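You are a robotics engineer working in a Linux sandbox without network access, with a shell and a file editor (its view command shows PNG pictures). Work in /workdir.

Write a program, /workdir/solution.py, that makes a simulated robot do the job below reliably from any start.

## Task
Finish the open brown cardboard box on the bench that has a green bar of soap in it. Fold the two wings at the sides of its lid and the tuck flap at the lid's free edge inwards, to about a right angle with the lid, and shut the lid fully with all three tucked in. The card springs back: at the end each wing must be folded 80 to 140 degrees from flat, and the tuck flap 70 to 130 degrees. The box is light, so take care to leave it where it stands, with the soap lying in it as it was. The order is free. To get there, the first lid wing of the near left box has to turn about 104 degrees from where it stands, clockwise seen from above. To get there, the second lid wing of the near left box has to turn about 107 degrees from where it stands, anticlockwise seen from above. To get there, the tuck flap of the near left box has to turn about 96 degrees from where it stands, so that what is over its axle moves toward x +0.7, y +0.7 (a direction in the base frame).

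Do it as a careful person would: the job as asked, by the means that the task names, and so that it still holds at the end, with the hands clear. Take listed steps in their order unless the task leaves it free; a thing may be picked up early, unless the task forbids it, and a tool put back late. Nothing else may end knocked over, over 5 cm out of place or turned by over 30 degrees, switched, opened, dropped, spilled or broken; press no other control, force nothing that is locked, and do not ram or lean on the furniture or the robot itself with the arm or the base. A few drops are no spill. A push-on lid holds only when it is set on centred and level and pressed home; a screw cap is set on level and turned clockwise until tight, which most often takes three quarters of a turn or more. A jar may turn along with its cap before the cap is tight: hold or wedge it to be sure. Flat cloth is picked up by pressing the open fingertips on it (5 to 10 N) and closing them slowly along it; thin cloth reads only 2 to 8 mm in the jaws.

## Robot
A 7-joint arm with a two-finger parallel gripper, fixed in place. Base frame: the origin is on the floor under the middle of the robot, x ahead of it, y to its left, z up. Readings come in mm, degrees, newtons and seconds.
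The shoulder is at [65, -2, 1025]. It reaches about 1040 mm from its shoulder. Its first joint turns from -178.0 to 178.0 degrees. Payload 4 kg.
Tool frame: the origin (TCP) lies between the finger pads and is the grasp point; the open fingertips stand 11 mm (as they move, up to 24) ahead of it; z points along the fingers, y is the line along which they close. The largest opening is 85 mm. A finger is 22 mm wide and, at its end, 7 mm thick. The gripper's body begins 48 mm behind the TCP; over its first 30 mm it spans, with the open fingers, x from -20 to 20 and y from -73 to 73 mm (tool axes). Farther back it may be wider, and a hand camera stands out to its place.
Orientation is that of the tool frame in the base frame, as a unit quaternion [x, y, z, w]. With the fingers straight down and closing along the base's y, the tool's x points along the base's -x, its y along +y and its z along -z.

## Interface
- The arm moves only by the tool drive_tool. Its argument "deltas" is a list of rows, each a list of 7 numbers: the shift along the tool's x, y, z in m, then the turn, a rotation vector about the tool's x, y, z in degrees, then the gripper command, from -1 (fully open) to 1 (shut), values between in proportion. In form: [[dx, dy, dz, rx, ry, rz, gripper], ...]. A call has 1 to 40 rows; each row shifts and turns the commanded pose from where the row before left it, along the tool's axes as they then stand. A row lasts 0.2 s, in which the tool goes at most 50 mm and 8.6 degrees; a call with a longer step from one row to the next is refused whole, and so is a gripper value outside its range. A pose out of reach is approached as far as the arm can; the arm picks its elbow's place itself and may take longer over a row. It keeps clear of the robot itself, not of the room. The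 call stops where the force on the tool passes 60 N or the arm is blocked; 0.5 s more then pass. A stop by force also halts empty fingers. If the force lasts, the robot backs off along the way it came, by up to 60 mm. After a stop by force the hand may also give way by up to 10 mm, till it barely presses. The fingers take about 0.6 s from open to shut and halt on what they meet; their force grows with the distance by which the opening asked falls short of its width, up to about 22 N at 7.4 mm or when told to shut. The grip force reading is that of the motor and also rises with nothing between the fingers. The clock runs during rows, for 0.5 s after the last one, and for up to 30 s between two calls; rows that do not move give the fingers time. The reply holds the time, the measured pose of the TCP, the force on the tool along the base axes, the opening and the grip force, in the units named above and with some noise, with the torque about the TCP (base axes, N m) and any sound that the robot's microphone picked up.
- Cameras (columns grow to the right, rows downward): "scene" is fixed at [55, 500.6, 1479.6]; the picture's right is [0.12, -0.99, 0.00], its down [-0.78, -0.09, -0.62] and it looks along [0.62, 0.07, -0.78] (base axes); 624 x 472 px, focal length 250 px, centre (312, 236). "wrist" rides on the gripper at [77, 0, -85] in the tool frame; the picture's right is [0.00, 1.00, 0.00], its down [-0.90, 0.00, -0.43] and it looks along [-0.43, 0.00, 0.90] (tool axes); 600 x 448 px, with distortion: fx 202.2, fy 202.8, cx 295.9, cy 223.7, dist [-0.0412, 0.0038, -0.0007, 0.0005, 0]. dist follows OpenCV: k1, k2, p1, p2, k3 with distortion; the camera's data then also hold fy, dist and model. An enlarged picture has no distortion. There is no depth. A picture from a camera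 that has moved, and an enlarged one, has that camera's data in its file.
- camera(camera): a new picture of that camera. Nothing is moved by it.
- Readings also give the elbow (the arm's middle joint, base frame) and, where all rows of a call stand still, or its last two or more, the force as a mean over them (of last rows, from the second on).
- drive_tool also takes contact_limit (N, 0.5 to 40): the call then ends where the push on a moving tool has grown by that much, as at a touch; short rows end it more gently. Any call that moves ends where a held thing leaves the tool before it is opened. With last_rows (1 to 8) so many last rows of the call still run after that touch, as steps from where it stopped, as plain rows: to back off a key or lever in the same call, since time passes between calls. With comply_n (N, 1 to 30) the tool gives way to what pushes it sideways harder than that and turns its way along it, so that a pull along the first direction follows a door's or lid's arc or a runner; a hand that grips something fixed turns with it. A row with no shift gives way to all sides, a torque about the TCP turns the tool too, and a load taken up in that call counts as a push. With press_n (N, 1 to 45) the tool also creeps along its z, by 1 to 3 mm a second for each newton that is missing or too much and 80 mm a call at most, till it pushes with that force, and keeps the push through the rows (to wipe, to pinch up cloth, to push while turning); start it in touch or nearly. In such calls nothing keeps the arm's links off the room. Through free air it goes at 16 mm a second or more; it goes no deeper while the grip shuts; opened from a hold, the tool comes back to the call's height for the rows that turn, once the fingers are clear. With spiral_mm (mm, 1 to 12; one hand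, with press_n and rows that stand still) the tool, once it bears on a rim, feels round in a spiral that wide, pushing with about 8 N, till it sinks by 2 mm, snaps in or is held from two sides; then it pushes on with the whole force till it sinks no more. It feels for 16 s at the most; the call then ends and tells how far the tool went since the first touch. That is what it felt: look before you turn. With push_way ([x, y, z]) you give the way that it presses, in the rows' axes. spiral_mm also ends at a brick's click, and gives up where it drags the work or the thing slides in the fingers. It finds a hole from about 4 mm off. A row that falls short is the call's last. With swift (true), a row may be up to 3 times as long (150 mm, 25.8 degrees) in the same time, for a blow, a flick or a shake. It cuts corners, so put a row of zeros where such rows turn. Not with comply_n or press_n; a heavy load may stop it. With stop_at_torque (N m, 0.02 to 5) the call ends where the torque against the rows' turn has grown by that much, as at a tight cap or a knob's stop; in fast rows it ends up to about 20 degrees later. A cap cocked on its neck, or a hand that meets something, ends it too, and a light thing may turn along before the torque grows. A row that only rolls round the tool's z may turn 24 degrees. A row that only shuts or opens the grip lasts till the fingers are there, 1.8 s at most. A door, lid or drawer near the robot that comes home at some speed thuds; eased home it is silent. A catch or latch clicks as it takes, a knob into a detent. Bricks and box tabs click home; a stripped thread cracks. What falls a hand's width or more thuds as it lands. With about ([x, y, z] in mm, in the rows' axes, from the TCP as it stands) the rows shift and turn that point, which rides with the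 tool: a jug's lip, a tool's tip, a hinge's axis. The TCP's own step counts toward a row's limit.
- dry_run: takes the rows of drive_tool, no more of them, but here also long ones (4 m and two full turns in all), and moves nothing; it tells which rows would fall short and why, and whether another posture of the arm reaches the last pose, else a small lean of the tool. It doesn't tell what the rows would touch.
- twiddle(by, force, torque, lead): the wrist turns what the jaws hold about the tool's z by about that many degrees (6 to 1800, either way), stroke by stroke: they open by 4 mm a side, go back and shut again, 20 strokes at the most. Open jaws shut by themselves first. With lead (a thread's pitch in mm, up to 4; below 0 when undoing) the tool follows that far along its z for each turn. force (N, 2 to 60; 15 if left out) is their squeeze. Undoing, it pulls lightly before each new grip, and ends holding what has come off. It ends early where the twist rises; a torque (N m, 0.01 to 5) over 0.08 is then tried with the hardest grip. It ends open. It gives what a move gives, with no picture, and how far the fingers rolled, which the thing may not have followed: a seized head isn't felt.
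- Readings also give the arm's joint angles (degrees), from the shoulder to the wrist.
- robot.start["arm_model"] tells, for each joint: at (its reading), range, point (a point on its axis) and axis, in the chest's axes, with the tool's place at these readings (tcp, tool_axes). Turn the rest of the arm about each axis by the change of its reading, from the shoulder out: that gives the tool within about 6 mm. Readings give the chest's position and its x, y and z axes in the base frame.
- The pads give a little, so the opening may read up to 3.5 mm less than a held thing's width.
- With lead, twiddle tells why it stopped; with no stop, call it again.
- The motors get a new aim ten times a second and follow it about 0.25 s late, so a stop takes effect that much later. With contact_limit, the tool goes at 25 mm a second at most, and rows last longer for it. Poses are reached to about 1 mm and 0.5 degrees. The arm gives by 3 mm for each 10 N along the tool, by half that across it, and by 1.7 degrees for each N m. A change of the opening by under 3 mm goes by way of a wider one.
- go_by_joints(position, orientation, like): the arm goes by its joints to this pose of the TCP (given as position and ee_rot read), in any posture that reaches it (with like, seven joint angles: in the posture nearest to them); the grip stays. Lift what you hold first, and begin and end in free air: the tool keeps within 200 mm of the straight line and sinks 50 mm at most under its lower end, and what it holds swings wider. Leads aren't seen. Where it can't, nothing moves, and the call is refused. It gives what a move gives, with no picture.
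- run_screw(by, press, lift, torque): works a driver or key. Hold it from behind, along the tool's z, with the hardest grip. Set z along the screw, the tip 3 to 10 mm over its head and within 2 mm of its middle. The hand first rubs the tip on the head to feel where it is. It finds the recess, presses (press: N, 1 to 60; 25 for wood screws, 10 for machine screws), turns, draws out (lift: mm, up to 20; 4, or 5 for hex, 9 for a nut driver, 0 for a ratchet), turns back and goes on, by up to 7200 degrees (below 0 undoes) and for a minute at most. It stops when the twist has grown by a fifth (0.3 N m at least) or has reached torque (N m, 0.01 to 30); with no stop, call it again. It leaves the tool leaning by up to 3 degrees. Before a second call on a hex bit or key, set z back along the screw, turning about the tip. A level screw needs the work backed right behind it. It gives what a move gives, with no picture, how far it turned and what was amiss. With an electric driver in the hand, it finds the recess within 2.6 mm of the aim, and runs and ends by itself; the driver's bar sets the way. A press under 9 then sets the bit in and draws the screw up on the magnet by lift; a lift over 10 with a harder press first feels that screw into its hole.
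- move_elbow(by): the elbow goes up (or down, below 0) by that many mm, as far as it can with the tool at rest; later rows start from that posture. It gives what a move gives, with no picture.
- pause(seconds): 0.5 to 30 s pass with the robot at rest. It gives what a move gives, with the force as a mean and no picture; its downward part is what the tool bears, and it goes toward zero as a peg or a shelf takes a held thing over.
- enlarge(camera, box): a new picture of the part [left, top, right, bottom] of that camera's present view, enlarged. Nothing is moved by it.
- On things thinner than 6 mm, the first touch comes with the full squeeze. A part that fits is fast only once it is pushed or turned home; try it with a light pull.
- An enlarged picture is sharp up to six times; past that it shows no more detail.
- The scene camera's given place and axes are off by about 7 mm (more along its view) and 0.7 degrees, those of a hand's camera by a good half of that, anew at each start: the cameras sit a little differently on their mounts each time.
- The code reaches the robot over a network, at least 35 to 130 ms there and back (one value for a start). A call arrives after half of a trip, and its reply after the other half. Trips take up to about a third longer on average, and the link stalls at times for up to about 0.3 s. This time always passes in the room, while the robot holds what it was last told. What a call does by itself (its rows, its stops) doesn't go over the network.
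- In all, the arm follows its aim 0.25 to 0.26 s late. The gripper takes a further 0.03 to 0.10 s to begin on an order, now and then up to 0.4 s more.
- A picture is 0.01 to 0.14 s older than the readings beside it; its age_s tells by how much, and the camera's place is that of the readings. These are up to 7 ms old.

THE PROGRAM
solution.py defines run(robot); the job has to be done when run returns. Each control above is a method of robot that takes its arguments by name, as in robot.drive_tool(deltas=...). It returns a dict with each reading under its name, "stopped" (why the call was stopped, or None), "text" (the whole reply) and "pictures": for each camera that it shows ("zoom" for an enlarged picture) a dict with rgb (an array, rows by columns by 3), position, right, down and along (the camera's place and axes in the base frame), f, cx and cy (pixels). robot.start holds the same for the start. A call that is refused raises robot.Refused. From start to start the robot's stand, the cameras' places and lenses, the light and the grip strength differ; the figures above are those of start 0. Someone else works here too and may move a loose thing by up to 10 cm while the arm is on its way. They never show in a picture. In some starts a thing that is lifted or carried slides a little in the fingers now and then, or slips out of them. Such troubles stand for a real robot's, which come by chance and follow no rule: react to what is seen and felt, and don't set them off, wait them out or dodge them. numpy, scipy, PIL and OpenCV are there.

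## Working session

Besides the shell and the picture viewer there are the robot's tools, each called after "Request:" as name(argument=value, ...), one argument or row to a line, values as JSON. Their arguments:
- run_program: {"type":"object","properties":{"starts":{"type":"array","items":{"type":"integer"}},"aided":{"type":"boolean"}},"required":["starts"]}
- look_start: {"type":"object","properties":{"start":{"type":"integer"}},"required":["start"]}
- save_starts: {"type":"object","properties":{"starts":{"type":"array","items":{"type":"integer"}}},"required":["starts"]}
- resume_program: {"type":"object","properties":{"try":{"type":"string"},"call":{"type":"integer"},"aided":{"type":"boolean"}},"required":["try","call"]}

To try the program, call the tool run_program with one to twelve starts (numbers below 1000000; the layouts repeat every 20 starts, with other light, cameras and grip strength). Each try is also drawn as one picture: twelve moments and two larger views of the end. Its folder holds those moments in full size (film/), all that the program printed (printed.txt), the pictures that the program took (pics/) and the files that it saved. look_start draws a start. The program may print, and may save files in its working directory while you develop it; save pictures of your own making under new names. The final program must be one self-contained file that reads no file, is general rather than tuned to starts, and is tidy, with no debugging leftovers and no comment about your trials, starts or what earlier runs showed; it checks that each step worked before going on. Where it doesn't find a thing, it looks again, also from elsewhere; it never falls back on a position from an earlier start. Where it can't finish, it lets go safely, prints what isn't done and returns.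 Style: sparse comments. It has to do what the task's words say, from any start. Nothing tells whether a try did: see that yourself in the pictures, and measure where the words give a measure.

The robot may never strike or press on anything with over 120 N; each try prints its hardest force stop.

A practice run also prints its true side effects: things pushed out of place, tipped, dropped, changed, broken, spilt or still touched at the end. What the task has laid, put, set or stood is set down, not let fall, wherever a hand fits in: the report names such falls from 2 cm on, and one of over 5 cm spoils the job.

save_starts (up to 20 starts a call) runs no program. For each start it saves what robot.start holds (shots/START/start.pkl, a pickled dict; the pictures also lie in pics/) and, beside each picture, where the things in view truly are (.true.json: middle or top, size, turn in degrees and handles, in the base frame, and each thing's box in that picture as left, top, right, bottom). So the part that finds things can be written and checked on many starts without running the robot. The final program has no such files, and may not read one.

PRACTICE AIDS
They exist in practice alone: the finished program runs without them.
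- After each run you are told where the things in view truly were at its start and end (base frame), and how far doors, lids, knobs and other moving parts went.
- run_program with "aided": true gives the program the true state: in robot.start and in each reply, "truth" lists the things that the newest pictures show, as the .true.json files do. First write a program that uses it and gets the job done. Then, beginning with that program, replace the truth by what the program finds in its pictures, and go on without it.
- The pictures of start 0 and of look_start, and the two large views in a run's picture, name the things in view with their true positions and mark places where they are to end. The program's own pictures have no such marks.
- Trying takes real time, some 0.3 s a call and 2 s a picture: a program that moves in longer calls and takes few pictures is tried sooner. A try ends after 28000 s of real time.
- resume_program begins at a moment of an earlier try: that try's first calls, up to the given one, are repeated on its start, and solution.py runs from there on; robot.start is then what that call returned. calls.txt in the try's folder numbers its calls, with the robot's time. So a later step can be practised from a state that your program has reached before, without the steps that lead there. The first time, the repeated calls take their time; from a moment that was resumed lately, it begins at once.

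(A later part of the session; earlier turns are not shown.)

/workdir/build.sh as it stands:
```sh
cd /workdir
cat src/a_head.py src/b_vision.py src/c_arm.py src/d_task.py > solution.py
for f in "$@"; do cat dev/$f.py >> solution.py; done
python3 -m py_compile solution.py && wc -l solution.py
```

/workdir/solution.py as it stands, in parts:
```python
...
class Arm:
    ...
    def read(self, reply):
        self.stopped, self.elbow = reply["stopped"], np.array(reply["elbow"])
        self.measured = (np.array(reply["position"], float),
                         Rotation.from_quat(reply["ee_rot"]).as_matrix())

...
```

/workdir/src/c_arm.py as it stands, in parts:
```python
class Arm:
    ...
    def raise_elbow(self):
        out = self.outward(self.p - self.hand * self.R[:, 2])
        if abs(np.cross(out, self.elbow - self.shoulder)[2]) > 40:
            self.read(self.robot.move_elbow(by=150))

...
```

```bash
cd /workdir && sed -i 's/self.shoulder)\[2\]) > 40:/self.shoulder)[2]) > 80:/' src/c_arm.py && sh build.sh && sed -n 1,365p solution.py
```

```text
707 solution.py
"""Fold in the wings and the tuck flap of the open soap box and shut its lid.

Lengths are in mm, angles in degrees. The box frame has its origin in the middle
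of the box's floor, U from the lid's hinge to the front wall, V along the hinge
and W up.
"""
from collections import Counter, namedtuple

import cv2
import numpy as np
from scipy.spatial.transform import Rotation

U, V, W = np.eye(3)

CARD = 1.5
HALF_DEPTH, HALF_WIDTH, HEIGHT = 52.5, 71.5, 53.0
LID_LENGTH, LID_HALF_WIDTH = 99.2, 69.8
FLAP_LENGTH = 24.5
FLAP_OUTLINE = [(72.5, 0), (71.5, 18), (67.5, FLAP_LENGTH), (-67.5, FLAP_LENGTH), (-71.5, 18), (-72.5, 0)]
WING_OUTLINE = [(0, 6), (36, 13), (36, 69), (32, 76.5), (0, 90.8)]
SOAP_AREA, SOAP_HEIGHT = 4300.0, 20.0
SPRING_BACK = 10.0
WING_AIM, FLAP_AIM = 110.0, 111.0

FULL_GAP = 85.0
TIP_AHEAD, TIP_HALF_X, TIP_HALF_Y = 24.0, 10.0, 7.0


class Unfinished(Exception):
    pass


def unit(a):
    a = np.asarray(a, float)
    return a / np.linalg.norm(a)


def sin(deg):
    return np.sin(np.radians(deg))


def cos(deg):
    return np.cos(np.radians(deg))


def turn(axis, deg):
    return Rotation.from_rotvec(unit(axis) * np.radians(deg)).as_matrix()


def frame(z, x):
    z = unit(z)
    x = unit(x - z * (x @ z))
    return np.column_stack([x, np.cross(z, x), z])


def steps(first, last, size):
    return np.linspace(first, last, int(np.ceil(abs(last - first) / size)) + 1)




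def rectangle(left, right, low, high):
    return [(left, low), (right, low), (right, high), (left, high)]


# The panels, anticlockwise; the side that closes each is shared with a neighbour.
# The last panel only hides the tray's inside.
OUTLINES = [np.array(outline, float) for outline in (
    rectangle(-HALF_WIDTH, HALF_WIDTH, 0, HEIGHT + CARD),
    rectangle(-HALF_DEPTH - CARD / 2, HALF_DEPTH + CARD / 2, 0, HEIGHT),
    rectangle(-HALF_DEPTH - CARD / 2, HALF_DEPTH + CARD / 2, 0, HEIGHT),
    rectangle(-HALF_WIDTH, HALF_WIDTH, 0, HEIGHT),
    np.roll(rectangle(-LID_HALF_WIDTH, LID_HALF_WIDTH, 0, LID_LENGTH), -1, axis=0),
    FLAP_OUTLINE, WING_OUTLINE, WING_OUTLINE,
    rectangle(-HALF_DEPTH, HALF_DEPTH, -HALF_WIDTH, HALF_WIDTH))]
# The creases lie on the card's inner face.
OUTER_FACE = np.array([1, 1, 1, 1, 1, 1, -1, 1, 0])


def sample_edges(spacing=4.0):
    rows = []
    for panel, outline in enumerate(OUTLINES[:-1]):
        for a, b in zip(outline, outline[1:]):
            count = int(np.linalg.norm(b - a) / spacing)
            x, y = unit(b - a)
            rows += [(panel, *(a + (b - a) * (i + 0.5) / count), y, -x) for i in range(count)]
    rows = np.array(rows)
    return rows[:, 0].astype(int), rows[:, 1:3], rows[:, 3:]


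EDGE_PANEL, EDGE_POINT, EDGE_OUTWARD = sample_edges()
QUARTER_TURN = np.array([[0.0, 1.0], [-1.0, 0.0]])
Outline = namedtuple("Outline", "index face pixels way weight backed")

# The state: the box's place, its creases' angles, and the error of the hand camera's mount.
X, Y, Z, YAW, BACK, LID, FLAP, LEFT, RIGHT = range(9)
MOUNT = slice(9, 15)
WING = {1: LEFT, -1: RIGHT}
CREASE_ANGLES = {LID: np.arange(-26, 93, 2), FLAP: np.arange(-70, 170, 6),
                 LEFT: np.arange(-30, 170, 5), RIGHT: np.arange(-30, 170, 5)}


class Box:
    """The lid's angle counts from upright, the flap's and the wings' from flat."""

    def __init__(self, state):
        self.state = np.array(state, float)
        self.origin = self.state[:3]
        self.axes = turn(W, self.state[YAW])
        self.lid, self.flap = self.state[LID], self.state[FLAP]
        self.hinge = self.at(-HALF_DEPTH, 0, 0) + HEIGHT * self.tilted(self.state[BACK])[:, 2]

    def at(self, *place):
        return self.origin + self.axes @ place

    def tilted(self, angle):
        return self.axes @ turn(V, angle)

    def wing(self, side):
        return self.state[WING[side]]

    def changed(self, index, value):
        state = self.state.copy()
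        state[index] = value
        return Box(state)

    def panels(self):
        u, v, w = self.axes.T
        lid = self.tilted(self.lid)
        panels = [(self.at(HALF_DEPTH, 0, 0), v, w),
                  (self.at(0, HALF_WIDTH, 0), -u, w),
                  (self.at(0, -HALF_WIDTH, 0), u, w),
                  (self.at(-HALF_DEPTH, 0, 0), -v, self.tilted(self.state[BACK])[:, 2]),
                  (self.hinge, -v, lid[:, 2]),
                  (self.hinge + LID_LENGTH * lid[:, 2], -v, self.tilted(self.lid + self.flap)[:, 2])]
        for side in WING:
            radial = lid @ [sin(self.wing(side)), side * cos(self.wing(side)), 0]
            panels.append((self.hinge + side * LID_HALF_WIDTH * v, radial, lid[:, 2]))
        panels.append((self.at(0, 0, HEIGHT - 6), u, v))
        origins, a, b = np.array(panels).transpose(1, 0, 2)
        normals = np.cross(a, b)
        return origins + OUTER_FACE[:, None] * normals * CARD / 2, np.stack([a, b, normals], axis=1)

    def edges(self):
        """Points on the panels' edges, with each one's way out of its panel and the panel's normal."""
        origins, axes = (part[EDGE_PANEL] for part in self.panels())
        return (origins + np.einsum("ni,nij->nj", EDGE_POINT, axes[:, :2]),
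                np.einsum("ni,nij->nj", EDGE_OUTWARD, axes[:, :2]), axes[:, 2])

    def cover(self, points, eye):
        """For each point: whether a panel lies before it, and whether one lies in its line at all."""
        hidden, backed = np.zeros((2, len(points)), bool)
        distance = np.linalg.norm(points - eye, axis=1)
        for origin, axes, outline in zip(*self.panels(), OUTLINES):
            local, start = (points - origin) @ axes.T, axes @ (eye - origin)
            share = start[2] / (start[2] - local[:, 2] + 1e-9)
            hit = (start + share[:, None] * (local - start))[:, :2]
            inward = (np.roll(outline, -1, axis=0) - outline) @ QUARTER_TURN
            inside = (inward @ hit.T > (inward * outline).sum(axis=1)[:, None]).all(axis=0) & (share > 0)
            hidden |= inside & ((1 - share) * distance > 4)
            backed |= inside
        return hidden, backed


class View:
    """A picture free of distortion, with maps of what has the colour of soap and of card."""

    def __init__(self, picture):
        self.place = np.array(picture["position"], float)
        self.axes = np.column_stack([picture[name] for name in ("right", "down", "along")])
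        self.f, self.centre = picture["f"], np.array([picture["cx"], picture["cy"]]) - 0.5
        self.size = np.array(picture["rgb"].shape[1::-1])
        rgb = cv2.GaussianBlur(picture["rgb"].astype(np.float32), (0, 0), 0.7)
        logs = np.log(rgb + 8)
        pale = (np.ptp(logs, axis=2) < 0.35) & (rgb.min(axis=2) > 70)
        if pale.mean() > 0.02:
            logs -= np.median(logs[pale], axis=0)
        red, green, blue = logs.transpose(2, 0, 1)
        self.green = green - np.maximum(red, blue) > 0.15
        self.brown = np.clip((red - blue - 0.15) / 0.3, 0, 1)
        soap = cv2.morphologyEx(self.green.astype(np.uint8), cv2.MORPH_CLOSE, np.ones((15, 15)))
        self.maps = np.dstack([rgb, np.maximum(self.brown, cv2.dilate(soap, np.ones((5, 5))))])

    def pose(self, box):
        mount = box.state[MOUNT]
        return (self.place + self.axes @ mount[:3],
                self.axes @ Rotation.from_rotvec(np.radians(mount[3:])).as_matrix())

    def project(self, points, box):
        eye, axes = self.pose(box)
        local = (points - eye) @ axes
        return self.centre + self.f * local[..., :2] / np.maximum(local[..., 2:], 1)

    def soaps(self):
        """Places of green patches ringed by brown, ranged by their size, the likeliest first."""
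        count, labels, stats, middles = cv2.connectedComponentsWithStats(self.green.astype(np.uint8))
        found = []
        for label in range(1, count):
            area = stats[label, cv2.CC_STAT_AREA]
            ray = np.append((middles[label] - self.centre) / self.f, 1)
            depth = self.f * np.sqrt(SOAP_AREA * np.linalg.norm(ray) / area)
            if depth > 2000:
                continue
            away = cv2.distanceTransform((labels != label).astype(np.uint8), cv2.DIST_L2, 3)
            ring = self.brown[(away > 0.08 * np.sqrt(area)) & (away < 0.3 * np.sqrt(area))].mean()
            if ring > 0.6:
                found.append((ring, self.place + self.axes @ ray * depth))
        return [place for _, place in sorted(found, key=lambda item: -item[0])]

    def outline(self, box):
        """The box's edge points that are in sight."""
        eye = self.pose(box)[0]
        points, outward, normal = box.edges()
        tangent = np.cross(normal, outward)
        across = np.cross(tangent, points - eye) / np.linalg.norm(points - eye, axis=1, keepdims=True)
        across *= np.sign((across * outward).sum(axis=1, keepdims=True))
        face = np.sign((across * normal).sum(axis=1, keepdims=True)) * CARD / 2
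        points = points + face * normal
        pixels = self.project(points, box)
        way = (self.project(points + tangent, box) - pixels) @ QUARTER_TURN
        way /= np.linalg.norm(way, axis=1, keepdims=True) + 1e-9
        way *= np.sign(((self.project(points + across, box) - pixels) * way).sum(axis=1, keepdims=True))
        hidden, backed = box.cover(points + 0.2 * across, eye)
        framed = ((pixels > 4) & (pixels < self.size - 5)).all(axis=1)
        seen = np.flatnonzero(framed & ~hidden)
        return Outline(seen, face[seen], pixels[seen], way[seen], np.linalg.norm(across[seen], axis=1), backed[seen])

    def find_edges(self, outline, reach):
        """How many pixels out from each point the card's edge lies, and how clear it is (0 to 1)."""
        if not len(outline.index):
            return np.zeros(0), np.zeros(0)
        offsets = np.arange(-reach - 3, reach + 4)
        lines = outline.pixels[:, None] + offsets[:, None] * outline.way[:, None]
        aside = (outline.way @ QUARTER_TURN)[:, None]
        values = sum(lookup(self.maps, lines + k * aside) for k in (-2, 0, 2)) / 3
        rgb, card = values[..., :3], values[..., 3]
        slope = np.linalg.norm(rgb[:, 3:-1] - rgb[:, 1:-3], axis=2)
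        before, peak, after = slope[:, :-2], slope[:, 1:-1], slope[:, 2:]
        light = (rgb[:, :-6] + rgb[:, 6:]).mean(axis=2) / 2 + 25
        inner, outer = np.maximum(card[:, :-6], card[:, 1:-5]), card[:, 6:]
        colour = inner * np.where(outline.backed[:, None], 0.15 + 0.2 * outer, 1 - 0.65 * outer)
        shift = offsets[3:-3] + (after - before) / (2 * np.maximum(2 * peak - before - after, 1e-6))
        clarity = (np.clip(4 * peak / light - 0.15, 0, 1) * (peak >= before) * (peak > after)
                   * colour * np.exp(-0.5 * (shift / reach) ** 2))
        best = np.arange(len(lines)), clarity.argmax(axis=1)
        return np.clip(shift[best], -reach, reach), clarity[best]


def lookup(image, pixels):
    return cv2.remap(image, pixels.astype(np.float32), None, cv2.INTER_LINEAR,
                     borderMode=cv2.BORDER_REPLICATE)


def agreement(box, views):
    total = 0.0
    for view in views:
        outline = view.outline(box)
        total += outline.weight @ (view.find_edges(outline, 3)[1] - 0.15)
    return total


def refine(box, views, prior, spread, reaches):
    """Robust Gauss-Newton fit of the state to the edges; spread says how firm the prior is."""
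    for reach in reaches:
        if box.lid > 80:
            spread = np.where(np.isin(np.arange(15), (FLAP, LEFT, RIGHT)), 0.1, spread)
        matches, weights = [], []
        for view in views:
            outline = view.outline(box)
            shift, clarity = view.find_edges(outline, reach)
            matches.append((view, outline, outline.pixels + shift[:, None] * outline.way))
            weights.append(outline.weight * clarity)

        def misses(trial):
            points, _, normal = trial.edges()
            return np.concatenate([
                ((view.project(points[o.index] + o.face * normal[o.index], trial) - goal) * o.way).sum(axis=1)
                for view, o, goal in matches])

        miss = misses(box)
        slopes = np.column_stack([(misses(Box(box.state + 0.1 * e)) - miss) / 0.1 for e in np.eye(15)])
        step = np.zeros(15)
        for scale in (reach, reach / 2, reach / 3, reach / 4):
            weight = np.concatenate(weights) / (1 + ((miss + slopes @ step) / scale) ** 2) / 4
            step = -np.linalg.solve(slopes.T * weight @ slopes + np.diag(spread ** -2.0),
                                    slopes.T * weight @ miss + (box.state - prior) / spread ** 2)
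        box = Box(box.state + step)
    return box


def search(view, soap, guess, ranges):
    """The box's place and yaw around the soap that best match the card's outline in the view."""
    scale = view.f / np.linalg.norm(soap - view.place)
    card = cv2.GaussianBlur(np.ascontiguousarray(view.maps[..., 3]), (0, 0), 3 * scale)
    near = np.arange(-24, 25, 6)
    shifts = np.array([(k - 1) * (soap - view.place) + [x, y, 0] for k in ranges for x in near for y in near])
    best, most = None, -np.inf
    for yaw in range(0, 360, 5):
        box = guess.changed([X, Y, Z, YAW], [*(soap - SOAP_HEIGHT * W), yaw])
        outline = view.outline(box)
        rim = ~outline.backed
        if rim.any():
            pixels = view.project(box.edges()[0][outline.index[rim]] + shifts[:, None], box)
            way = 4 * scale * outline.way[rim]
            scores = (lookup(card, pixels - way) - lookup(card, pixels + way)) @ outline.weight[rim]
            if scores.max() > most:
                best, most = box.changed([X, Y, Z], box.origin + shifts[scores.argmax()]), scores.max()
    return best


def scan(box, views, index, angles):
    """Turns one crease to the angle that agrees best with the views, where that is clearly better."""
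    trials = [box.changed(index, angle) for angle in angles]
    scores = [agreement(trial, views) for trial in trials]
    return trials[np.argmax(scores)] if max(scores) > agreement(box, views) + 3 else box


def measure(box, views, calibrated):
    """Fits the box to the views. Once calibrated, its height and the camera's mount are kept."""
    free = 0.01 if calibrated else 1
    spread = np.array([30, 30, 30 * free, 10, 1.5, 20, 10, 10, 10] + [4 * free] * 3 + [0.4 * free] * 3)
    prior = box.state.copy()
    prior[BACK] = 0
    for reaches in ((24, 18, 14, 10, 7, 5, 3), (6, 4, 3)):
        box = refine(box, views, prior, spread, reaches)
        before = box.state
        for index, angles in CREASE_ANGLES.items():
            # Under a lid that is down, a flap is either out of sight or lies flat on the rim.
            box = scan(box, views, index, angles[angles < 25] if index != LID and box.lid > 80 else angles)
        prior[LID:RIGHT + 1] = box.state[LID:RIGHT + 1]
        if np.abs(box.state - before).max() < 6:
            break
    return refine(box, views, prior, spread, (5, 3, 2, 2))


def locate(view, soap, guess, calibrated):
    """The box around a soap, from one view from above; the lid may be on either long side."""
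    if calibrated:
        eye = view.pose(guess)[0]
        soap = eye + (soap - eye) * (guess.origin[2] + SOAP_HEIGHT - eye[2]) / (soap - eye)[2]
    box = search(view, soap, guess, [1] if calibrated else np.arange(0.85, 1.1, 0.04))
    boxes = [measure(box.changed(YAW, box.state[YAW] + flip), [view], calibrated) for flip in (0, 180)]
    return max(boxes, key=lambda trial: agreement(trial, [view]))


def quality(box, views):
    """The share of the expected edges that the worst view shows."""
    shares = []
    for view in views:
        outline = view.outline(box)
        shares.append(outline.weight @ (view.find_edges(outline, 3)[1] > 0.1) / (outline.weight.sum() + 10))
    return min(shares)


class Arm:
    """Takes the tool through poses (position, axes) in the base frame."""

    def __init__(self, robot):
        self.robot = robot
        self.read(robot.start)
        self.p, self.R = self.measured
        self.gap = FULL_GAP
        model = robot.start["arm_model"]
        joints = np.array(model["point"])
        self.shoulder = np.array(robot.start["chest position"]) + joints[0] * [1, 1, 0]
```

```bash
cd /workdir && cat build.sh && wc -l src/*.py solution.py && cat src/a_head.py src/b_vision.py
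```

```text
cd /workdir
cat src/a_head.py src/b_vision.py src/c_arm.py src/d_task.py > solution.py
for f in "$@"; do cat dev/$f.py >> solution.py; done
python3 -m py_compile solution.py && wc -l solution.py
   59 src/a_head.py
  293 src/b_vision.py
  118 src/c_arm.py
  237 src/d_task.py
  707 solution.py
 1414 total
"""Fold in the wings and the tuck flap of the open soap box and shut its lid.

Lengths are in mm, angles in degrees. The box frame has its origin in the middle
of the box's floor, U from the lid's hinge to the front wall, V along the hinge
and W up.
"""
from collections import Counter, namedtuple

import cv2
import numpy as np
from scipy.spatial.transform import Rotation

U, V, W = np.eye(3)

CARD = 1.5
HALF_DEPTH, HALF_WIDTH, HEIGHT = 52.5, 71.5, 53.0
LID_LENGTH, LID_HALF_WIDTH = 99.2, 69.8
FLAP_LENGTH = 24.5
FLAP_OUTLINE = [(72.5, 0), (71.5, 18), (67.5, FLAP_LENGTH), (-67.5, FLAP_LENGTH), (-71.5, 18), (-72.5, 0)]
WING_OUTLINE = [(0, 6), (36, 13), (36, 69), (32, 76.5), (0, 90.8)]
SOAP_AREA, SOAP_HEIGHT = 4300.0, 20.0
SPRING_BACK = 10.0
WING_AIM, FLAP_AIM = 110.0, 111.0

FULL_GAP = 85.0
TIP_AHEAD, TIP_HALF_X, TIP_HALF_Y = 24.0, 10.0, 7.0


class Unfinished(Exception):
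    pass


def unit(a):
    a = np.asarray(a, float)
    return a / np.linalg.norm(a)


def sin(deg):
    return np.sin(np.radians(deg))


def cos(deg):
    return np.cos(np.radians(deg))


def turn(axis, deg):
    return Rotation.from_rotvec(unit(axis) * np.radians(deg)).as_matrix()


def frame(z, x):
    z = unit(z)
    x = unit(x - z * (x @ z))
    return np.column_stack([x, np.cross(z, x), z])


def steps(first, last, size):
    return np.linspace(first, last, int(np.ceil(abs(last - first) / size)) + 1)




def rectangle(left, right, low, high):
    return [(left, low), (right, low), (right, high), (left, high)]


# The panels, anticlockwise; the side that closes each is shared with a neighbour.
# The last panel only hides the tray's inside.
OUTLINES = [np.array(outline, float) for outline in (
    rectangle(-HALF_WIDTH, HALF_WIDTH, 0, HEIGHT + CARD),
    rectangle(-HALF_DEPTH - CARD / 2, HALF_DEPTH + CARD / 2, 0, HEIGHT),
    rectangle(-HALF_DEPTH - CARD / 2, HALF_DEPTH + CARD / 2, 0, HEIGHT),
    rectangle(-HALF_WIDTH, HALF_WIDTH, 0, HEIGHT),
    np.roll(rectangle(-LID_HALF_WIDTH, LID_HALF_WIDTH, 0, LID_LENGTH), -1, axis=0),
    FLAP_OUTLINE, WING_OUTLINE, WING_OUTLINE,
    rectangle(-HALF_DEPTH, HALF_DEPTH, -HALF_WIDTH, HALF_WIDTH))]
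# The creases lie on the card's inner face.
OUTER_FACE = np.array([1, 1, 1, 1, 1, 1, -1, 1, 0])


def sample_edges(spacing=4.0):
    rows = []
    for panel, outline in enumerate(OUTLINES[:-1]):
        for a, b in zip(outline, outline[1:]):
            count = int(np.linalg.norm(b - a) / spacing)
            x, y = unit(b - a)
            rows += [(panel, *(a + (b - a) * (i + 0.5) / count), y, -x) for i in range(count)]
    rows = np.array(rows)
    return rows[:, 0].astype(int), rows[:, 1:3], rows[:, 3:]


EDGE_PANEL, EDGE_POINT, EDGE_OUTWARD = sample_edges()
QUARTER_TURN = np.array([[0.0, 1.0], [-1.0, 0.0]])
Outline = namedtuple("Outline", "index face pixels way weight backed")

# The state: the box's place, its creases' angles, and the error of the hand camera's mount.
X, Y, Z, YAW, BACK, LID, FLAP, LEFT, RIGHT = range(9)
MOUNT = slice(9, 15)
WING = {1: LEFT, -1: RIGHT}
CREASE_ANGLES = {LID: np.arange(-26, 93, 2), FLAP: np.arange(-70, 170, 6),
                 LEFT: np.arange(-30, 170, 5), RIGHT: np.arange(-30, 170, 5)}


class Box:
    """The lid's angle counts from upright, the flap's and the wings' from flat."""

    def __init__(self, state):
        self.state = np.array(state, float)
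        self.origin = self.state[:3]
        self.axes = turn(W, self.state[YAW])
        self.lid, self.flap = self.state[LID], self.state[FLAP]
        self.hinge = self.at(-HALF_DEPTH, 0, 0) + HEIGHT * self.tilted(self.state[BACK])[:, 2]

    def at(self, *place):
        return self.origin + self.axes @ place

    def tilted(self, angle):
        return self.axes @ turn(V, angle)

    def wing(self, side):
        return self.state[WING[side]]

    def changed(self, index, value):
        state = self.state.copy()
        state[index] = value
        return Box(state)

    def panels(self):
        u, v, w = self.axes.T
        lid = self.tilted(self.lid)
        panels = [(self.at(HALF_DEPTH, 0, 0), v, w),
                  (self.at(0, HALF_WIDTH, 0), -u, w),
                  (self.at(0, -HALF_WIDTH, 0), u, w),
                  (self.at(-HALF_DEPTH, 0, 0), -v, self.tilted(self.state[BACK])[:, 2]),
                  (self.hinge, -v, lid[:, 2]),
                  (self.hinge + LID_LENGTH * lid[:, 2], -v, self.tilted(self.lid + self.flap)[:, 2])]
        for side in WING:
            radial = lid @ [sin(self.wing(side)), side * cos(self.wing(side)), 0]
            panels.append((self.hinge + side * LID_HALF_WIDTH * v, radial, lid[:, 2]))
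        panels.append((self.at(0, 0, HEIGHT - 6), u, v))
        origins, a, b = np.array(panels).transpose(1, 0, 2)
        normals = np.cross(a, b)
        return origins + OUTER_FACE[:, None] * normals * CARD / 2, np.stack([a, b, normals], axis=1)

    def edges(self):
        """Points on the panels' edges, with each one's way out of its panel and the panel's normal."""
        origins, axes = (part[EDGE_PANEL] for part in self.panels())
        return (origins + np.einsum("ni,nij->nj", EDGE_POINT, axes[:, :2]),
                np.einsum("ni,nij->nj", EDGE_OUTWARD, axes[:, :2]), axes[:, 2])

    def cover(self, points, eye):
        """For each point: whether a panel lies before it, and whether one lies in its line at all."""
        hidden, backed = np.zeros((2, len(points)), bool)
        distance = np.linalg.norm(points - eye, axis=1)
        for origin, axes, outline in zip(*self.panels(), OUTLINES):
            local, start = (points - origin) @ axes.T, axes @ (eye - origin)
            share = start[2] / (start[2] - local[:, 2] + 1e-9)
            hit = (start + share[:, None] * (local - start))[:, :2]
            inward = (np.roll(outline, -1, axis=0) - outline) @ QUARTER_TURN
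            inside = (inward @ hit.T > (inward * outline).sum(axis=1)[:, None]).all(axis=0) & (share > 0)
            hidden |= inside & ((1 - share) * distance > 4)
            backed |= inside
        return hidden, backed


class View:
    """A picture free of distortion, with maps of what has the colour of soap and of card."""

    def __init__(self, picture):
        self.place = np.array(picture["position"], float)
        self.axes = np.column_stack([picture[name] for name in ("right", "down", "along")])
        self.f, self.centre = picture["f"], np.array([picture["cx"], picture["cy"]]) - 0.5
        self.size = np.array(picture["rgb"].shape[1::-1])
        rgb = cv2.GaussianBlur(picture["rgb"].astype(np.float32), (0, 0), 0.7)
        logs = np.log(rgb + 8)
        pale = (np.ptp(logs, axis=2) < 0.35) & (rgb.min(axis=2) > 70)
        if pale.mean() > 0.02:
            logs -= np.median(logs[pale], axis=0)
        red, green, blue = logs.transpose(2, 0, 1)
        self.green = green - np.maximum(red, blue) > 0.15
        self.brown = np.clip((red - blue - 0.15) / 0.3, 0, 1)
        soap = cv2.morphologyEx(self.green.astype(np.uint8), cv2.MORPH_CLOSE, np.ones((15, 15)))
        self.maps = np.dstack([rgb, np.maximum(self.brown, cv2.dilate(soap, np.ones((5, 5))))])

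    def pose(self, box):
        mount = box.state[MOUNT]
        return (self.place + self.axes @ mount[:3],
                self.axes @ Rotation.from_rotvec(np.radians(mount[3:])).as_matrix())

    def project(self, points, box):
        eye, axes = self.pose(box)
        local = (points - eye) @ axes
        return self.centre + self.f * local[..., :2] / np.maximum(local[..., 2:], 1)

    def soaps(self):
        """Places of green patches ringed by brown, ranged by their size, the likeliest first."""
        count, labels, stats, middles = cv2.connectedComponentsWithStats(self.green.astype(np.uint8))
        found = []
        for label in range(1, count):
            area = stats[label, cv2.CC_STAT_AREA]
            ray = np.append((middles[label] - self.centre) / self.f, 1)
            depth = self.f * np.sqrt(SOAP_AREA * np.linalg.norm(ray) / area)
            if depth > 2000:
                continue
            away = cv2.distanceTransform((labels != label).astype(np.uint8), cv2.DIST_L2, 3)
            ring = self.brown[(away > 0.08 * np.sqrt(area)) & (away < 0.3 * np.sqrt(area))].mean()
            if ring > 0.6:
                found.append((ring, self.place + self.axes @ ray * depth))
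        return [place for _, place in sorted(found, key=lambda item: -item[0])]

    def outline(self, box):
        """The box's edge points that are in sight."""
        eye = self.pose(box)[0]
        points, outward, normal = box.edges()
        tangent = np.cross(normal, outward)
        across = np.cross(tangent, points - eye) / np.linalg.norm(points - eye, axis=1, keepdims=True)
        across *= np.sign((across * outward).sum(axis=1, keepdims=True))
        face = np.sign((across * normal).sum(axis=1, keepdims=True)) * CARD / 2
        points = points + face * normal
        pixels = self.project(points, box)
        way = (self.project(points + tangent, box) - pixels) @ QUARTER_TURN
        way /= np.linalg.norm(way, axis=1, keepdims=True) + 1e-9
        way *= np.sign(((self.project(points + across, box) - pixels) * way).sum(axis=1, keepdims=True))
        hidden, backed = box.cover(points + 0.2 * across, eye)
        framed = ((pixels > 4) & (pixels < self.size - 5)).all(axis=1)
        seen = np.flatnonzero(framed & ~hidden)
        return Outline(seen, face[seen], pixels[seen], way[seen], np.linalg.norm(across[seen], axis=1), backed[seen])

    def find_edges(self, outline, reach):
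        """How many pixels out from each point the card's edge lies, and how clear it is (0 to 1)."""
        if not len(outline.index):
            return np.zeros(0), np.zeros(0)
        offsets = np.arange(-reach - 3, reach + 4)
        lines = outline.pixels[:, None] + offsets[:, None] * outline.way[:, None]
        aside = (outline.way @ QUARTER_TURN)[:, None]
        values = sum(lookup(self.maps, lines + k * aside) for k in (-2, 0, 2)) / 3
        rgb, card = values[..., :3], values[..., 3]
        slope = np.linalg.norm(rgb[:, 3:-1] - rgb[:, 1:-3], axis=2)
        before, peak, after = slope[:, :-2], slope[:, 1:-1], slope[:, 2:]
        light = (rgb[:, :-6] + rgb[:, 6:]).mean(axis=2) / 2 + 25
        inner, outer = np.maximum(card[:, :-6], card[:, 1:-5]), card[:, 6:]
        colour = inner * np.where(outline.backed[:, None], 0.15 + 0.2 * outer, 1 - 0.65 * outer)
        shift = offsets[3:-3] + (after - before) / (2 * np.maximum(2 * peak - before - after, 1e-6))
        clarity = (np.clip(4 * peak / light - 0.15, 0, 1) * (peak >= before) * (peak > after)
                   * colour * np.exp(-0.5 * (shift / reach) ** 2))
        best = np.arange(len(lines)), clarity.argmax(axis=1)
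        return np.clip(shift[best], -reach, reach), clarity[best]


def lookup(image, pixels):
    return cv2.remap(image, pixels.astype(np.float32), None, cv2.INTER_LINEAR,
                     borderMode=cv2.BORDER_REPLICATE)


def agreement(box, views):
    total = 0.0
    for view in views:
        outline = view.outline(box)
        total += outline.weight @ (view.find_edges(outline, 3)[1] - 0.15)
    return total


def refine(box, views, prior, spread, reaches):
    """Robust Gauss-Newton fit of the state to the edges; spread says how firm the prior is."""
    for reach in reaches:
        if box.lid > 80:
            spread = np.where(np.isin(np.arange(15), (FLAP, LEFT, RIGHT)), 0.1, spread)
        matches, weights = [], []
        for view in views:
            outline = view.outline(box)
            shift, clarity = view.find_edges(outline, reach)
            matches.append((view, outline, outline.pixels + shift[:, None] * outline.way))
            weights.append(outline.weight * clarity)

        def misses(trial):
            points, _, normal = trial.edges()
            return np.concatenate([
                ((view.project(points[o.index] + o.face * normal[o.index], trial) - goal) * o.way).sum(axis=1)
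                for view, o, goal in matches])

        miss = misses(box)
        slopes = np.column_stack([(misses(Box(box.state + 0.1 * e)) - miss) / 0.1 for e in np.eye(15)])
        step = np.zeros(15)
        for scale in (reach, reach / 2, reach / 3, reach / 4):
            weight = np.concatenate(weights) / (1 + ((miss + slopes @ step) / scale) ** 2) / 4
            step = -np.linalg.solve(slopes.T * weight @ slopes + np.diag(spread ** -2.0),
                                    slopes.T * weight @ miss + (box.state - prior) / spread ** 2)
        box = Box(box.state + step)
    return box


def search(view, soap, guess, ranges):
    """The box's place and yaw around the soap that best match the card's outline in the view."""
    scale = view.f / np.linalg.norm(soap - view.place)
    card = cv2.GaussianBlur(np.ascontiguousarray(view.maps[..., 3]), (0, 0), 3 * scale)
    near = np.arange(-24, 25, 6)
    shifts = np.array([(k - 1) * (soap - view.place) + [x, y, 0] for k in ranges for x in near for y in near])
    best, most = None, -np.inf
    for yaw in range(0, 360, 5):
        box = guess.changed([X, Y, Z, YAW], [*(soap - SOAP_HEIGHT * W), yaw])
        outline = view.outline(box)
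        rim = ~outline.backed
        if rim.any():
            pixels = view.project(box.edges()[0][outline.index[rim]] + shifts[:, None], box)
            way = 4 * scale * outline.way[rim]
            scores = (lookup(card, pixels - way) - lookup(card, pixels + way)) @ outline.weight[rim]
            if scores.max() > most:
                best, most = box.changed([X, Y, Z], box.origin + shifts[scores.argmax()]), scores.max()
    return best


def scan(box, views, index, angles):
    """Turns one crease to the angle that agrees best with the views, where that is clearly better."""
    trials = [box.changed(index, angle) for angle in angles]
    scores = [agreement(trial, views) for trial in trials]
    return trials[np.argmax(scores)] if max(scores) > agreement(box, views) + 3 else box


def measure(box, views, calibrated):
    """Fits the box to the views. Once calibrated, its height and the camera's mount are kept."""
    free = 0.01 if calibrated else 1
    spread = np.array([30, 30, 30 * free, 10, 1.5, 20, 10, 10, 10] + [4 * free] * 3 + [0.4 * free] * 3)
    prior = box.state.copy()
    prior[BACK] = 0
    for reaches in ((24, 18, 14, 10, 7, 5, 3), (6, 4, 3)):
        box = refine(box, views, prior, spread, reaches)
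        before = box.state
        for index, angles in CREASE_ANGLES.items():
            # Under a lid that is down, a flap is either out of sight or lies flat on the rim.
            box = scan(box, views, index, angles[angles < 25] if index != LID and box.lid > 80 else angles)
        prior[LID:RIGHT + 1] = box.state[LID:RIGHT + 1]
        if np.abs(box.state - before).max() < 6:
            break
    return refine(box, views, prior, spread, (5, 3, 2, 2))


def locate(view, soap, guess, calibrated):
    """The box around a soap, from one view from above; the lid may be on either long side."""
    if calibrated:
        eye = view.pose(guess)[0]
        soap = eye + (soap - eye) * (guess.origin[2] + SOAP_HEIGHT - eye[2]) / (soap - eye)[2]
    box = search(view, soap, guess, [1] if calibrated else np.arange(0.85, 1.1, 0.04))
    boxes = [measure(box.changed(YAW, box.state[YAW] + flip), [view], calibrated) for flip in (0, 180)]
    return max(boxes, key=lambda trial: agreement(trial, [view]))


def quality(box, views):
    """The share of the expected edges that the worst view shows."""
    shares = []
    for view in views:
        outline = view.outline(box)
        shares.append(outline.weight @ (view.find_edges(outline, 3)[1] > 0.1) / (outline.weight.sum() + 10))
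    return min(shares)
```

```bash
cd /workdir && cat src/c_arm.py src/d_task.py
```

```text
class Arm:
    """Takes the tool through poses (position, axes) in the base frame."""

    def __init__(self, robot):
        self.robot = robot
        self.read(robot.start)
        self.p, self.R = self.measured
        self.gap = FULL_GAP
        model = robot.start["arm_model"]
        joints = np.array(model["point"])
        self.shoulder = np.array(robot.start["chest position"]) + joints[0] * [1, 1, 0]
        self.upper, self.fore = np.linalg.norm(joints[[3, 5]] - joints[[1, 3]], axis=1)
        self.hand = np.linalg.norm(model["tcp"] - joints[5])
        self.wrist_limit = model["range"][5][1]

    def read(self, reply):
        self.stopped, self.elbow = reply["stopped"], np.array(reply["elbow"])
        self.measured = (np.array(reply["position"], float),
                         Rotation.from_quat(reply["ee_rot"]).as_matrix())

    def reaches(self, p, R):
        """Whether arm and wrist, with the elbow up, have some play left at this pose."""
        chord = p - self.hand * R[:, 2] - self.shoulder
        length = np.linalg.norm(chord)
        if length > self.upper + self.fore - 8:
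            return False
        droop = np.arccos(min(1, (self.fore ** 2 + length ** 2 - self.upper ** 2) / (2 * self.fore * length)))
        forearm = turn(np.cross(W, chord), np.degrees(droop)) @ unit(chord)
        return forearm @ R[:, 2] > cos(self.wrist_limit - 5)

    def outward(self, p):
        return unit((p - self.shoulder) * [1, 1, 0])

    def within_reach(self, p, R, pivot=None):
        """Leans the hand toward the robot about pivot, then draws it in, till the pose can be reached."""
        pivot = p if pivot is None else pivot
        out = self.outward(p)
        lean = turn(np.cross(out, W), 1)
        for _ in range(25):
            if not self.reaches(p, R):
                p, R = pivot + lean @ (p - pivot), lean @ R
        for _ in range(100):
            if not self.reaches(p, R):
                p = p - 10 * self.outward(p)
        return p, R

    def move(self, poses, gap=None, mm=40.0, deg=8.0, hold=0, limit=None):
        """Returns False where a touch or the arm's reach ended the move early."""
        if gap is not None:
            self.gap = gap
        grip = 1 - 2 * self.gap / FULL_GAP
        rows, p, R = [], self.p, self.R
        for goal, axes in poses:
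            shift = goal - p
            spin = Rotation.from_matrix(R.T @ axes).as_rotvec()
            n = int(max(np.linalg.norm(shift) / mm, np.degrees(np.linalg.norm(spin)) / deg)) + 1
            for _ in range(n):
                rows.append([*(R.T @ shift / n / 1000).tolist(), *np.degrees(spin / n).tolist(), grip])
                R = R @ Rotation.from_rotvec(spin / n).as_matrix()
            p = goal
        rows += [[0.0] * 6 + [grip]] * hold
        options = {"contact_limit": limit} if limit else {}
        for i in range(0, len(rows), 40):
            reply = self.robot.drive_tool(deltas=rows[i:i + 40], **options)
            self.read(reply)
            if self.stopped or "out of reach" in reply["text"]:
                self.p, self.R = self.measured
                return False
        # Rows are relative, so the pose they start from is kept near the measured one.
        spin = Rotation.from_matrix(R.T @ self.measured[1]).as_rotvec()
        self.p = (p + self.measured[0]) / 2
        self.R = R @ Rotation.from_rotvec(spin / 2).as_matrix()
        return True

    def set_gap(self, gap):
        return self.move([], gap, hold=2)

    def shift(self, by, **options):
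        return self.move([(self.p + by, self.R)], **options)

    def rise(self, by):
        return self.move([self.within_reach(self.p + by * W, self.R)], mm=15)

    def raise_elbow(self):
        out = self.outward(self.p - self.hand * self.R[:, 2])
        if abs(np.cross(out, self.elbow - self.shoulder)[2]) > 80:
            self.read(self.robot.move_elbow(by=150))

    def travel(self, p, R, floor, gap):
        """Crosses to a pose above the height floor, the camera swinging round the outer side."""
        out = self.outward(p)
        for _ in range(3):
            start, end = (np.append(q[:2], max(q[2], floor)) for q in (self.p, p))
            a, b = (np.degrees(np.arctan2(np.cross(out, M[:, 0])[2], out @ M[:, 0])) for M in (self.R, R))
            lean = turn(W, -a) @ self.R
            spin = Rotation.from_matrix(lean.T @ turn(W, -b) @ R).as_rotvec()
            count = max(np.linalg.norm(end - start) / 38, abs(b - a) / 7, 1)
            poses = [self.within_reach(start + k * (end - start),
                                       turn(W, a + k * (b - a)) @ lean @ Rotation.from_rotvec(k * spin).as_matrix())
                     for k in steps(0, 1, 1 / count)]
            if self.move(poses + [(p, R)], gap, hold=1):
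                return True
            if self.stopped:
                raise Unfinished(f"the arm was stopped on its way ({self.stopped})")
        return False

    def swing_to(self, p, R):
        """Goes to a pose by the joints, ending with the elbow up and the last joint mid-range."""
        out = self.outward(p)
        like = [float(np.degrees(np.arctan2(out[1], out[0]))), 40, 0, 50, 0, 90, 0]
        try:
            self.read(self.robot.go_by_joints(
                position=p.tolist(), orientation=Rotation.from_matrix(R).as_quat().tolist(), like=like))
            self.p, self.R = self.measured
        except self.robot.Refused:
            self.travel(p, R, min(p[2], self.p[2]), FULL_GAP)


class Job:
    def __init__(self, robot):
        self.robot, self.arm = robot, Arm(robot)
        self.lens = View(robot.start["pictures"]["wrist"])
        p, R = self.arm.measured
        self.eye, self.eye_axes = R.T @ (self.lens.place - p), R.T @ self.lens.axes
        self.box, self.calibrated = Box(np.zeros(15)), False
        self.flap_depth = 7.6

    def picture(self, camera):
        return View(self.robot.camera(camera=camera)["pictures"][camera])

    def zoom(self, target, radius):
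        p, R = self.arm.measured
        local = (target - p - R @ self.eye) @ R @ self.eye_axes
        middle = self.lens.centre + self.lens.f * local[:2] / local[2]
        half = self.lens.f * radius / local[2] * np.array([1.2, 0.9])
        middle = np.clip(middle, 0, self.lens.size)
        corners = np.clip([middle - half, middle + half], 0, self.lens.size).astype(int)
        return View(self.robot.enlarge(camera="wrist", box=corners.ravel().tolist())["pictures"]["zoom"])

    def camera_pose(self, eye, R):
        return self.arm.within_reach(eye - R @ self.eye, R, eye)

    def approach(self, pose, gap):
        """Goes to a pose, passing high over the open lid."""
        return self.arm.travel(*pose, self.box.origin[2] + 215, gap)

    def overlook(self, eye):
        out = self.arm.outward(eye)
        self.arm.swing_to(*self.camera_pose(eye, frame(0.25 * out - W, out)))

    def lookouts(self):
        """Places for the hand camera: over the box as last seen, over the scene's soaps, then all round."""
        height = self.lens.place[2]
        for _ in range(2):
            if self.calibrated:
                yield self.box.at(0, 0, 400)
            scene = self.picture("scene")
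            for soap in scene.soaps()[:3]:
                # A partly hidden soap seems farther off than it is.
                soap = scene.place + 0.88 * (soap - scene.place)
                yield np.append(soap[:2], max(soap[2] + 400, height))
            for bearing in (0, 35, 70, -35, -70):
                yield np.append((self.arm.shoulder + 650 * turn(W, bearing)[:, 0])[:2], height)

    def find(self):
        for eye in self.lookouts():
            self.overlook(eye)
            for soap in self.picture("wrist").soaps()[:2]:
                if np.linalg.norm(soap - self.arm.shoulder) > 1100:
                    continue
                self.overlook(soap + 400 * W)
                view = self.zoom(soap + 50 * W, 220)
                for soap in view.soaps()[:2]:
                    box = locate(view, soap, self.box, self.calibrated)
                    if quality(box, [view]) > 0.7:
                        self.box = box
                        return
        raise Unfinished("the open box with the soap is not to be seen")

    def look(self):
        """Measures the box from the front and both sides, and finds it afresh if it isn't there."""
        for _ in range(4):
            self.arm.raise_elbow()
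            target, views = self.box.at(-25, 0, 80), []
            for bearing, slant in ((0, 18), (-80, 42), (80, 42)):
                way = self.box.axes @ turn(W, bearing)[:, 0]
                eye = target + 255 * (way * sin(slant) + W * cos(slant))
                self.approach(self.camera_pose(eye, frame(-way * sin(slant - 15) - W * cos(slant - 15), way)),
                              FULL_GAP)
                views.append(self.zoom(target, 148))
            box = measure(self.box, views, self.calibrated)
            if quality(box, views) > 0.62:
                self.box, self.calibrated = box, True
                return
            self.arm.rise(100)
            self.find()
        raise Unfinished("the box can't be measured")

    def hover(self, pose, gap):
        """Goes to a pose over the box and checks that the box still stands where it was measured."""
        if not self.approach(self.arm.within_reach(*pose), gap):
            return False
        view = self.zoom(self.box.at(-25, 0, 60), 148)
        spread = np.array([30, 30, 0.01, 10] + [0.01] * 11)
        box = refine(self.box, [view], self.box.state, spread, (14, 10, 6, 3))
        return quality(box, [view]) > 0.55 and np.abs(box.state - self.box.state).max() < 4

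    def fold_wing(self, side):
        """Straddles the wing from above and turns it about its crease, so the box feels no push."""
        box, arm = self.box, self.arm
        lid, start = box.tilted(box.lid), box.wing(side)
        sense = np.sign(WING_AIM - start)
        over = WING_AIM + sense * (SPRING_BACK + 4)
        radius = 26 if box.flap < 45 else 38

        def pose(angle, lean, along=56):
            radial = lid @ [sin(angle), side * cos(angle), 0]
            R = frame(-lid[:, 2] * cos(lean) - radial * sin(lean), radial)
            return box.hinge + lid @ [0, side * LID_HALF_WIDTH, along] + radius * radial - TIP_AHEAD * R[:, 2], R

        # Leaning outward keeps the knuckles off the lid.
        angles = steps(start, over, 6)
        lean = next((lean for lean in range(20, 7, -1) if all(arm.reaches(*pose(a, lean)) for a in angles)), None)
        if lean is None:
            raise Unfinished("the box is out of reach")
        if not self.hover(pose(start, lean, 140), FULL_GAP):
            return
        angle = start
        if arm.move([pose(start, lean, 110)], 28) and arm.move([pose(start, lean)], limit=3):
            arm.set_gap(5.5)
            angle = WING_AIM - 2 * sense
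            if not arm.move([pose(a, lean) for a in (*angles, *steps(over, angle, 6))]):
                return self.let_go()
            self.box = box.changed(WING[side], WING_AIM)
            arm.set_gap(12)
        arm.move([pose(angle, lean, 95), arm.within_reach(*pose(angle, lean, 140))], mm=20)

    def start_flap(self):
        """Pinches the flap and tips it inward, so that a push from above can't buckle it backward."""
        box, arm = self.box, self.arm
        start = box.lid + box.flap

        def pose(lid, lean, above=5):
            up = box.tilted(lean)[:, 2]
            crease = box.hinge + LID_LENGTH * box.tilted(lid)[:, 2]
            return crease + (above + TIP_AHEAD) * up, frame(-up, box.axes[:, 1])

        if not self.hover(pose(box.lid, start, 45), FULL_GAP):
            return
        arm.set_gap(28)
        if arm.move([pose(box.lid, start)], limit=3):
            arm.set_gap(3.2)
            if arm.move([pose(box.lid + k * (-16 - box.lid), start + k * (13 - start)) for k in steps(0, 1, 0.2)]):
                self.box = box.changed(FLAP, 13)
        arm.set_gap(20)
        arm.shift(-45 * arm.R[:, 2], mm=20)

    def press_flap(self):
        """Rides the flap's edge down with the shut fingertips and presses it past its springback."""
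        box, arm = self.box, self.arm
        lid = box.tilted(box.lid)
        R = lid @ frame(-W, U)
        start = min(box.flap, 90)

        def pose(ahead, above):
            return box.hinge + lid @ [ahead, 0, LID_LENGTH + above + TIP_AHEAD], R

        def on_edge(angle, above=0):
            return pose(FLAP_LENGTH * sin(angle) + 2, FLAP_LENGTH * cos(angle) + above)

        if not self.hover(on_edge(start, 35), FULL_GAP):
            return
        if box.flap > 75:
            self.flap_depth = min(self.flap_depth + (FLAP_AIM - box.flap) / 3, 14)
        arm.set_gap(0)
        if (arm.move([on_edge(start, 5)], hold=1)
                and arm.move([on_edge(angle) for angle in steps(start, 90, 8)], mm=4, limit=8)
                and arm.move([pose(FLAP_LENGTH + 2, -self.flap_depth)], mm=3, hold=1)):
            self.box = box.changed(FLAP, FLAP_AIM)
            arm.move([pose(FLAP_LENGTH + 4.5, 5)], mm=10)
        arm.shift(35 * lid[:, 2], mm=10)

    def shut_lid(self):
        """Pushes the lid along its arc with the shut fingertips, till it is felt to bear on the box."""
        box, arm = self.box, self.arm
        R = box.axes @ frame(0.45 * U - W, U)
        corners = np.array([[x, y, TIP_AHEAD] for x in (-TIP_HALF_X, TIP_HALF_X)
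                            for y in (-TIP_HALF_Y, TIP_HALF_Y)]) @ R.T

        def pose(angle, deeper=0):
            inward, _, along = box.tilted(angle).T
            depth = corners @ inward
            share = np.exp((depth - depth.max()) / 1.5)
            tip = share @ corners / share.sum()
            tip += inward * (depth.max() - tip @ inward)
            return box.hinge + 80 * along + (deeper - CARD / 2) * inward - tip, R

        start = box.lid - 15
        p, _ = pose(start)
        if not self.hover((np.append(p[:2], box.origin[2] + 235), R), FULL_GAP):
            return
        arm.set_gap(0)
        swing = steps(start, max(start, 66), 5)
        if arm.move([pose(angle) for angle in swing]):
            arm.move([pose(angle) for angle in steps(swing[-1], 90, 4)] + [pose(90, 5)], limit=7)
            self.box = box.changed(LID, 90)
        arm.shift(40 * W, mm=10)

    def let_go(self):
        self.arm.set_gap(max(self.arm.gap, 20))
        self.arm.rise(80)

    def next_step(self):
        """What is still to be done as the box was last seen, and the move that does it."""
        box = self.box
        if box.lid > 30:
            if min(box.flap, box.wing(1), box.wing(-1)) < 80:
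                raise Unfinished("the lid is down, but not all of its flaps are tucked in")
            if box.lid < 86.6:
                return "shutting the lid", self.shut_lid
            if box.flap > 127:
                raise Unfinished("the lid is shut, but its tuck flap is folded too far")
            return None
        loose = [side for side in WING if not 98 <= box.wing(side) <= 130]
        if loose:
            return f"folding the {'first' if loose[0] > 0 else 'second'} wing", lambda: self.fold_wing(loose[0])
        if box.flap < 7:
            return "starting the tuck flap", self.start_flap
        if box.flap < 104:
            return "folding the tuck flap", self.press_flap
        return "shutting the lid", self.shut_lid

    def do(self):
        self.find()
        self.look()
        tries = Counter()
        while step := self.next_step():
            name, move = step
            tries[name] += 1
            if tries[name] > 5:
                raise Unfinished(f"{name} did not work")
            move()
            self.look()


def run(robot):
    job = Job(robot)
    try:
        job.do()
        print("The box is shut, with its wings and tuck flap inside.")
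    except (Unfinished, robot.Refused) as reason:
        print(f"The box is not finished: {reason}.")
        job.let_go()
```

```bash
cd /workdir && python3 - <<'EOF'
import re
def sub(path, old, new):
    s = open(path).read()
    assert s.count(old) == 1, (path, old, s.count(old))
    open(path, "w").write(s.replace(old, new))
s = open("src/a_head.py").read().rstrip("\n") + "\n"
open("src/a_head.py", "w").write(s)
s = "\n\n" + open("src/b_vision.py").read().lstrip("\n")
open("src/b_vision.py", "w").write(s)
sub("src/b_vision.py", """# The panels, anticlockwise; the side that closes each is shared with a neighbour.
# The last panel only hides the tray's inside.
""", """# Front, sides, back, lid, tuck flap, wings, and a cover that hides the tray's inside.
# Each runs anticlockwise; the side that closes it is shared with a neighbour.
""")
sub("src/b_vision.py", '"""A picture free of distortion, with maps of what has the colour of soap and of card."""',
    '"""A pinhole picture, with maps of what has the colour of soap and of card."""')
sub("src/b_vision.py", """        if box.lid > 80:
            spread""", """        if box.lid > 80:  # Tucked flaps can't be seen, so their angles are kept.
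            spread""")
EOF
sh build.sh && python3 -m pyflakes solution.py; awk 'length>120{print FILENAME": "FNR": "length}' solution.py; sed -n 50,80p solution.py; md5sum solution.py
```

```text
705 solution.py
def frame(z, x):
    z = unit(z)
    x = unit(x - z * (x @ z))
    return np.column_stack([x, np.cross(z, x), z])


def steps(first, last, size):
    return np.linspace(first, last, int(np.ceil(abs(last - first) / size)) + 1)


def rectangle(left, right, low, high):
    return [(left, low), (right, low), (right, high), (left, high)]


# Front, sides, back, lid, tuck flap, wings, and a cover that hides the tray's inside.
# Each runs anticlockwise; the side that closes it is shared with a neighbour.
OUTLINES = [np.array(outline, float) for outline in (
    rectangle(-HALF_WIDTH, HALF_WIDTH, 0, HEIGHT + CARD),
    rectangle(-HALF_DEPTH - CARD / 2, HALF_DEPTH + CARD / 2, 0, HEIGHT),
    rectangle(-HALF_DEPTH - CARD / 2, HALF_DEPTH + CARD / 2, 0, HEIGHT),
    rectangle(-HALF_WIDTH, HALF_WIDTH, 0, HEIGHT),
    np.roll(rectangle(-LID_HALF_WIDTH, LID_HALF_WIDTH, 0, LID_LENGTH), -1, axis=0),
    FLAP_OUTLINE, WING_OUTLINE, WING_OUTLINE,
    rectangle(-HALF_DEPTH, HALF_DEPTH, -HALF_WIDTH, HALF_WIDTH))]
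# The creases lie on the card's inner face.
OUTER_FACE = np.array([1, 1, 1, 1, 1, 1, -1, 1, 0])


def sample_edges(spacing=4.0):
    rows = []
    for panel, outline in enumerate(OUTLINES[:-1]):
b04b8963e7ff2fdf2801df281360af5b  solution.py
python3.13: No module named pyflakes
```

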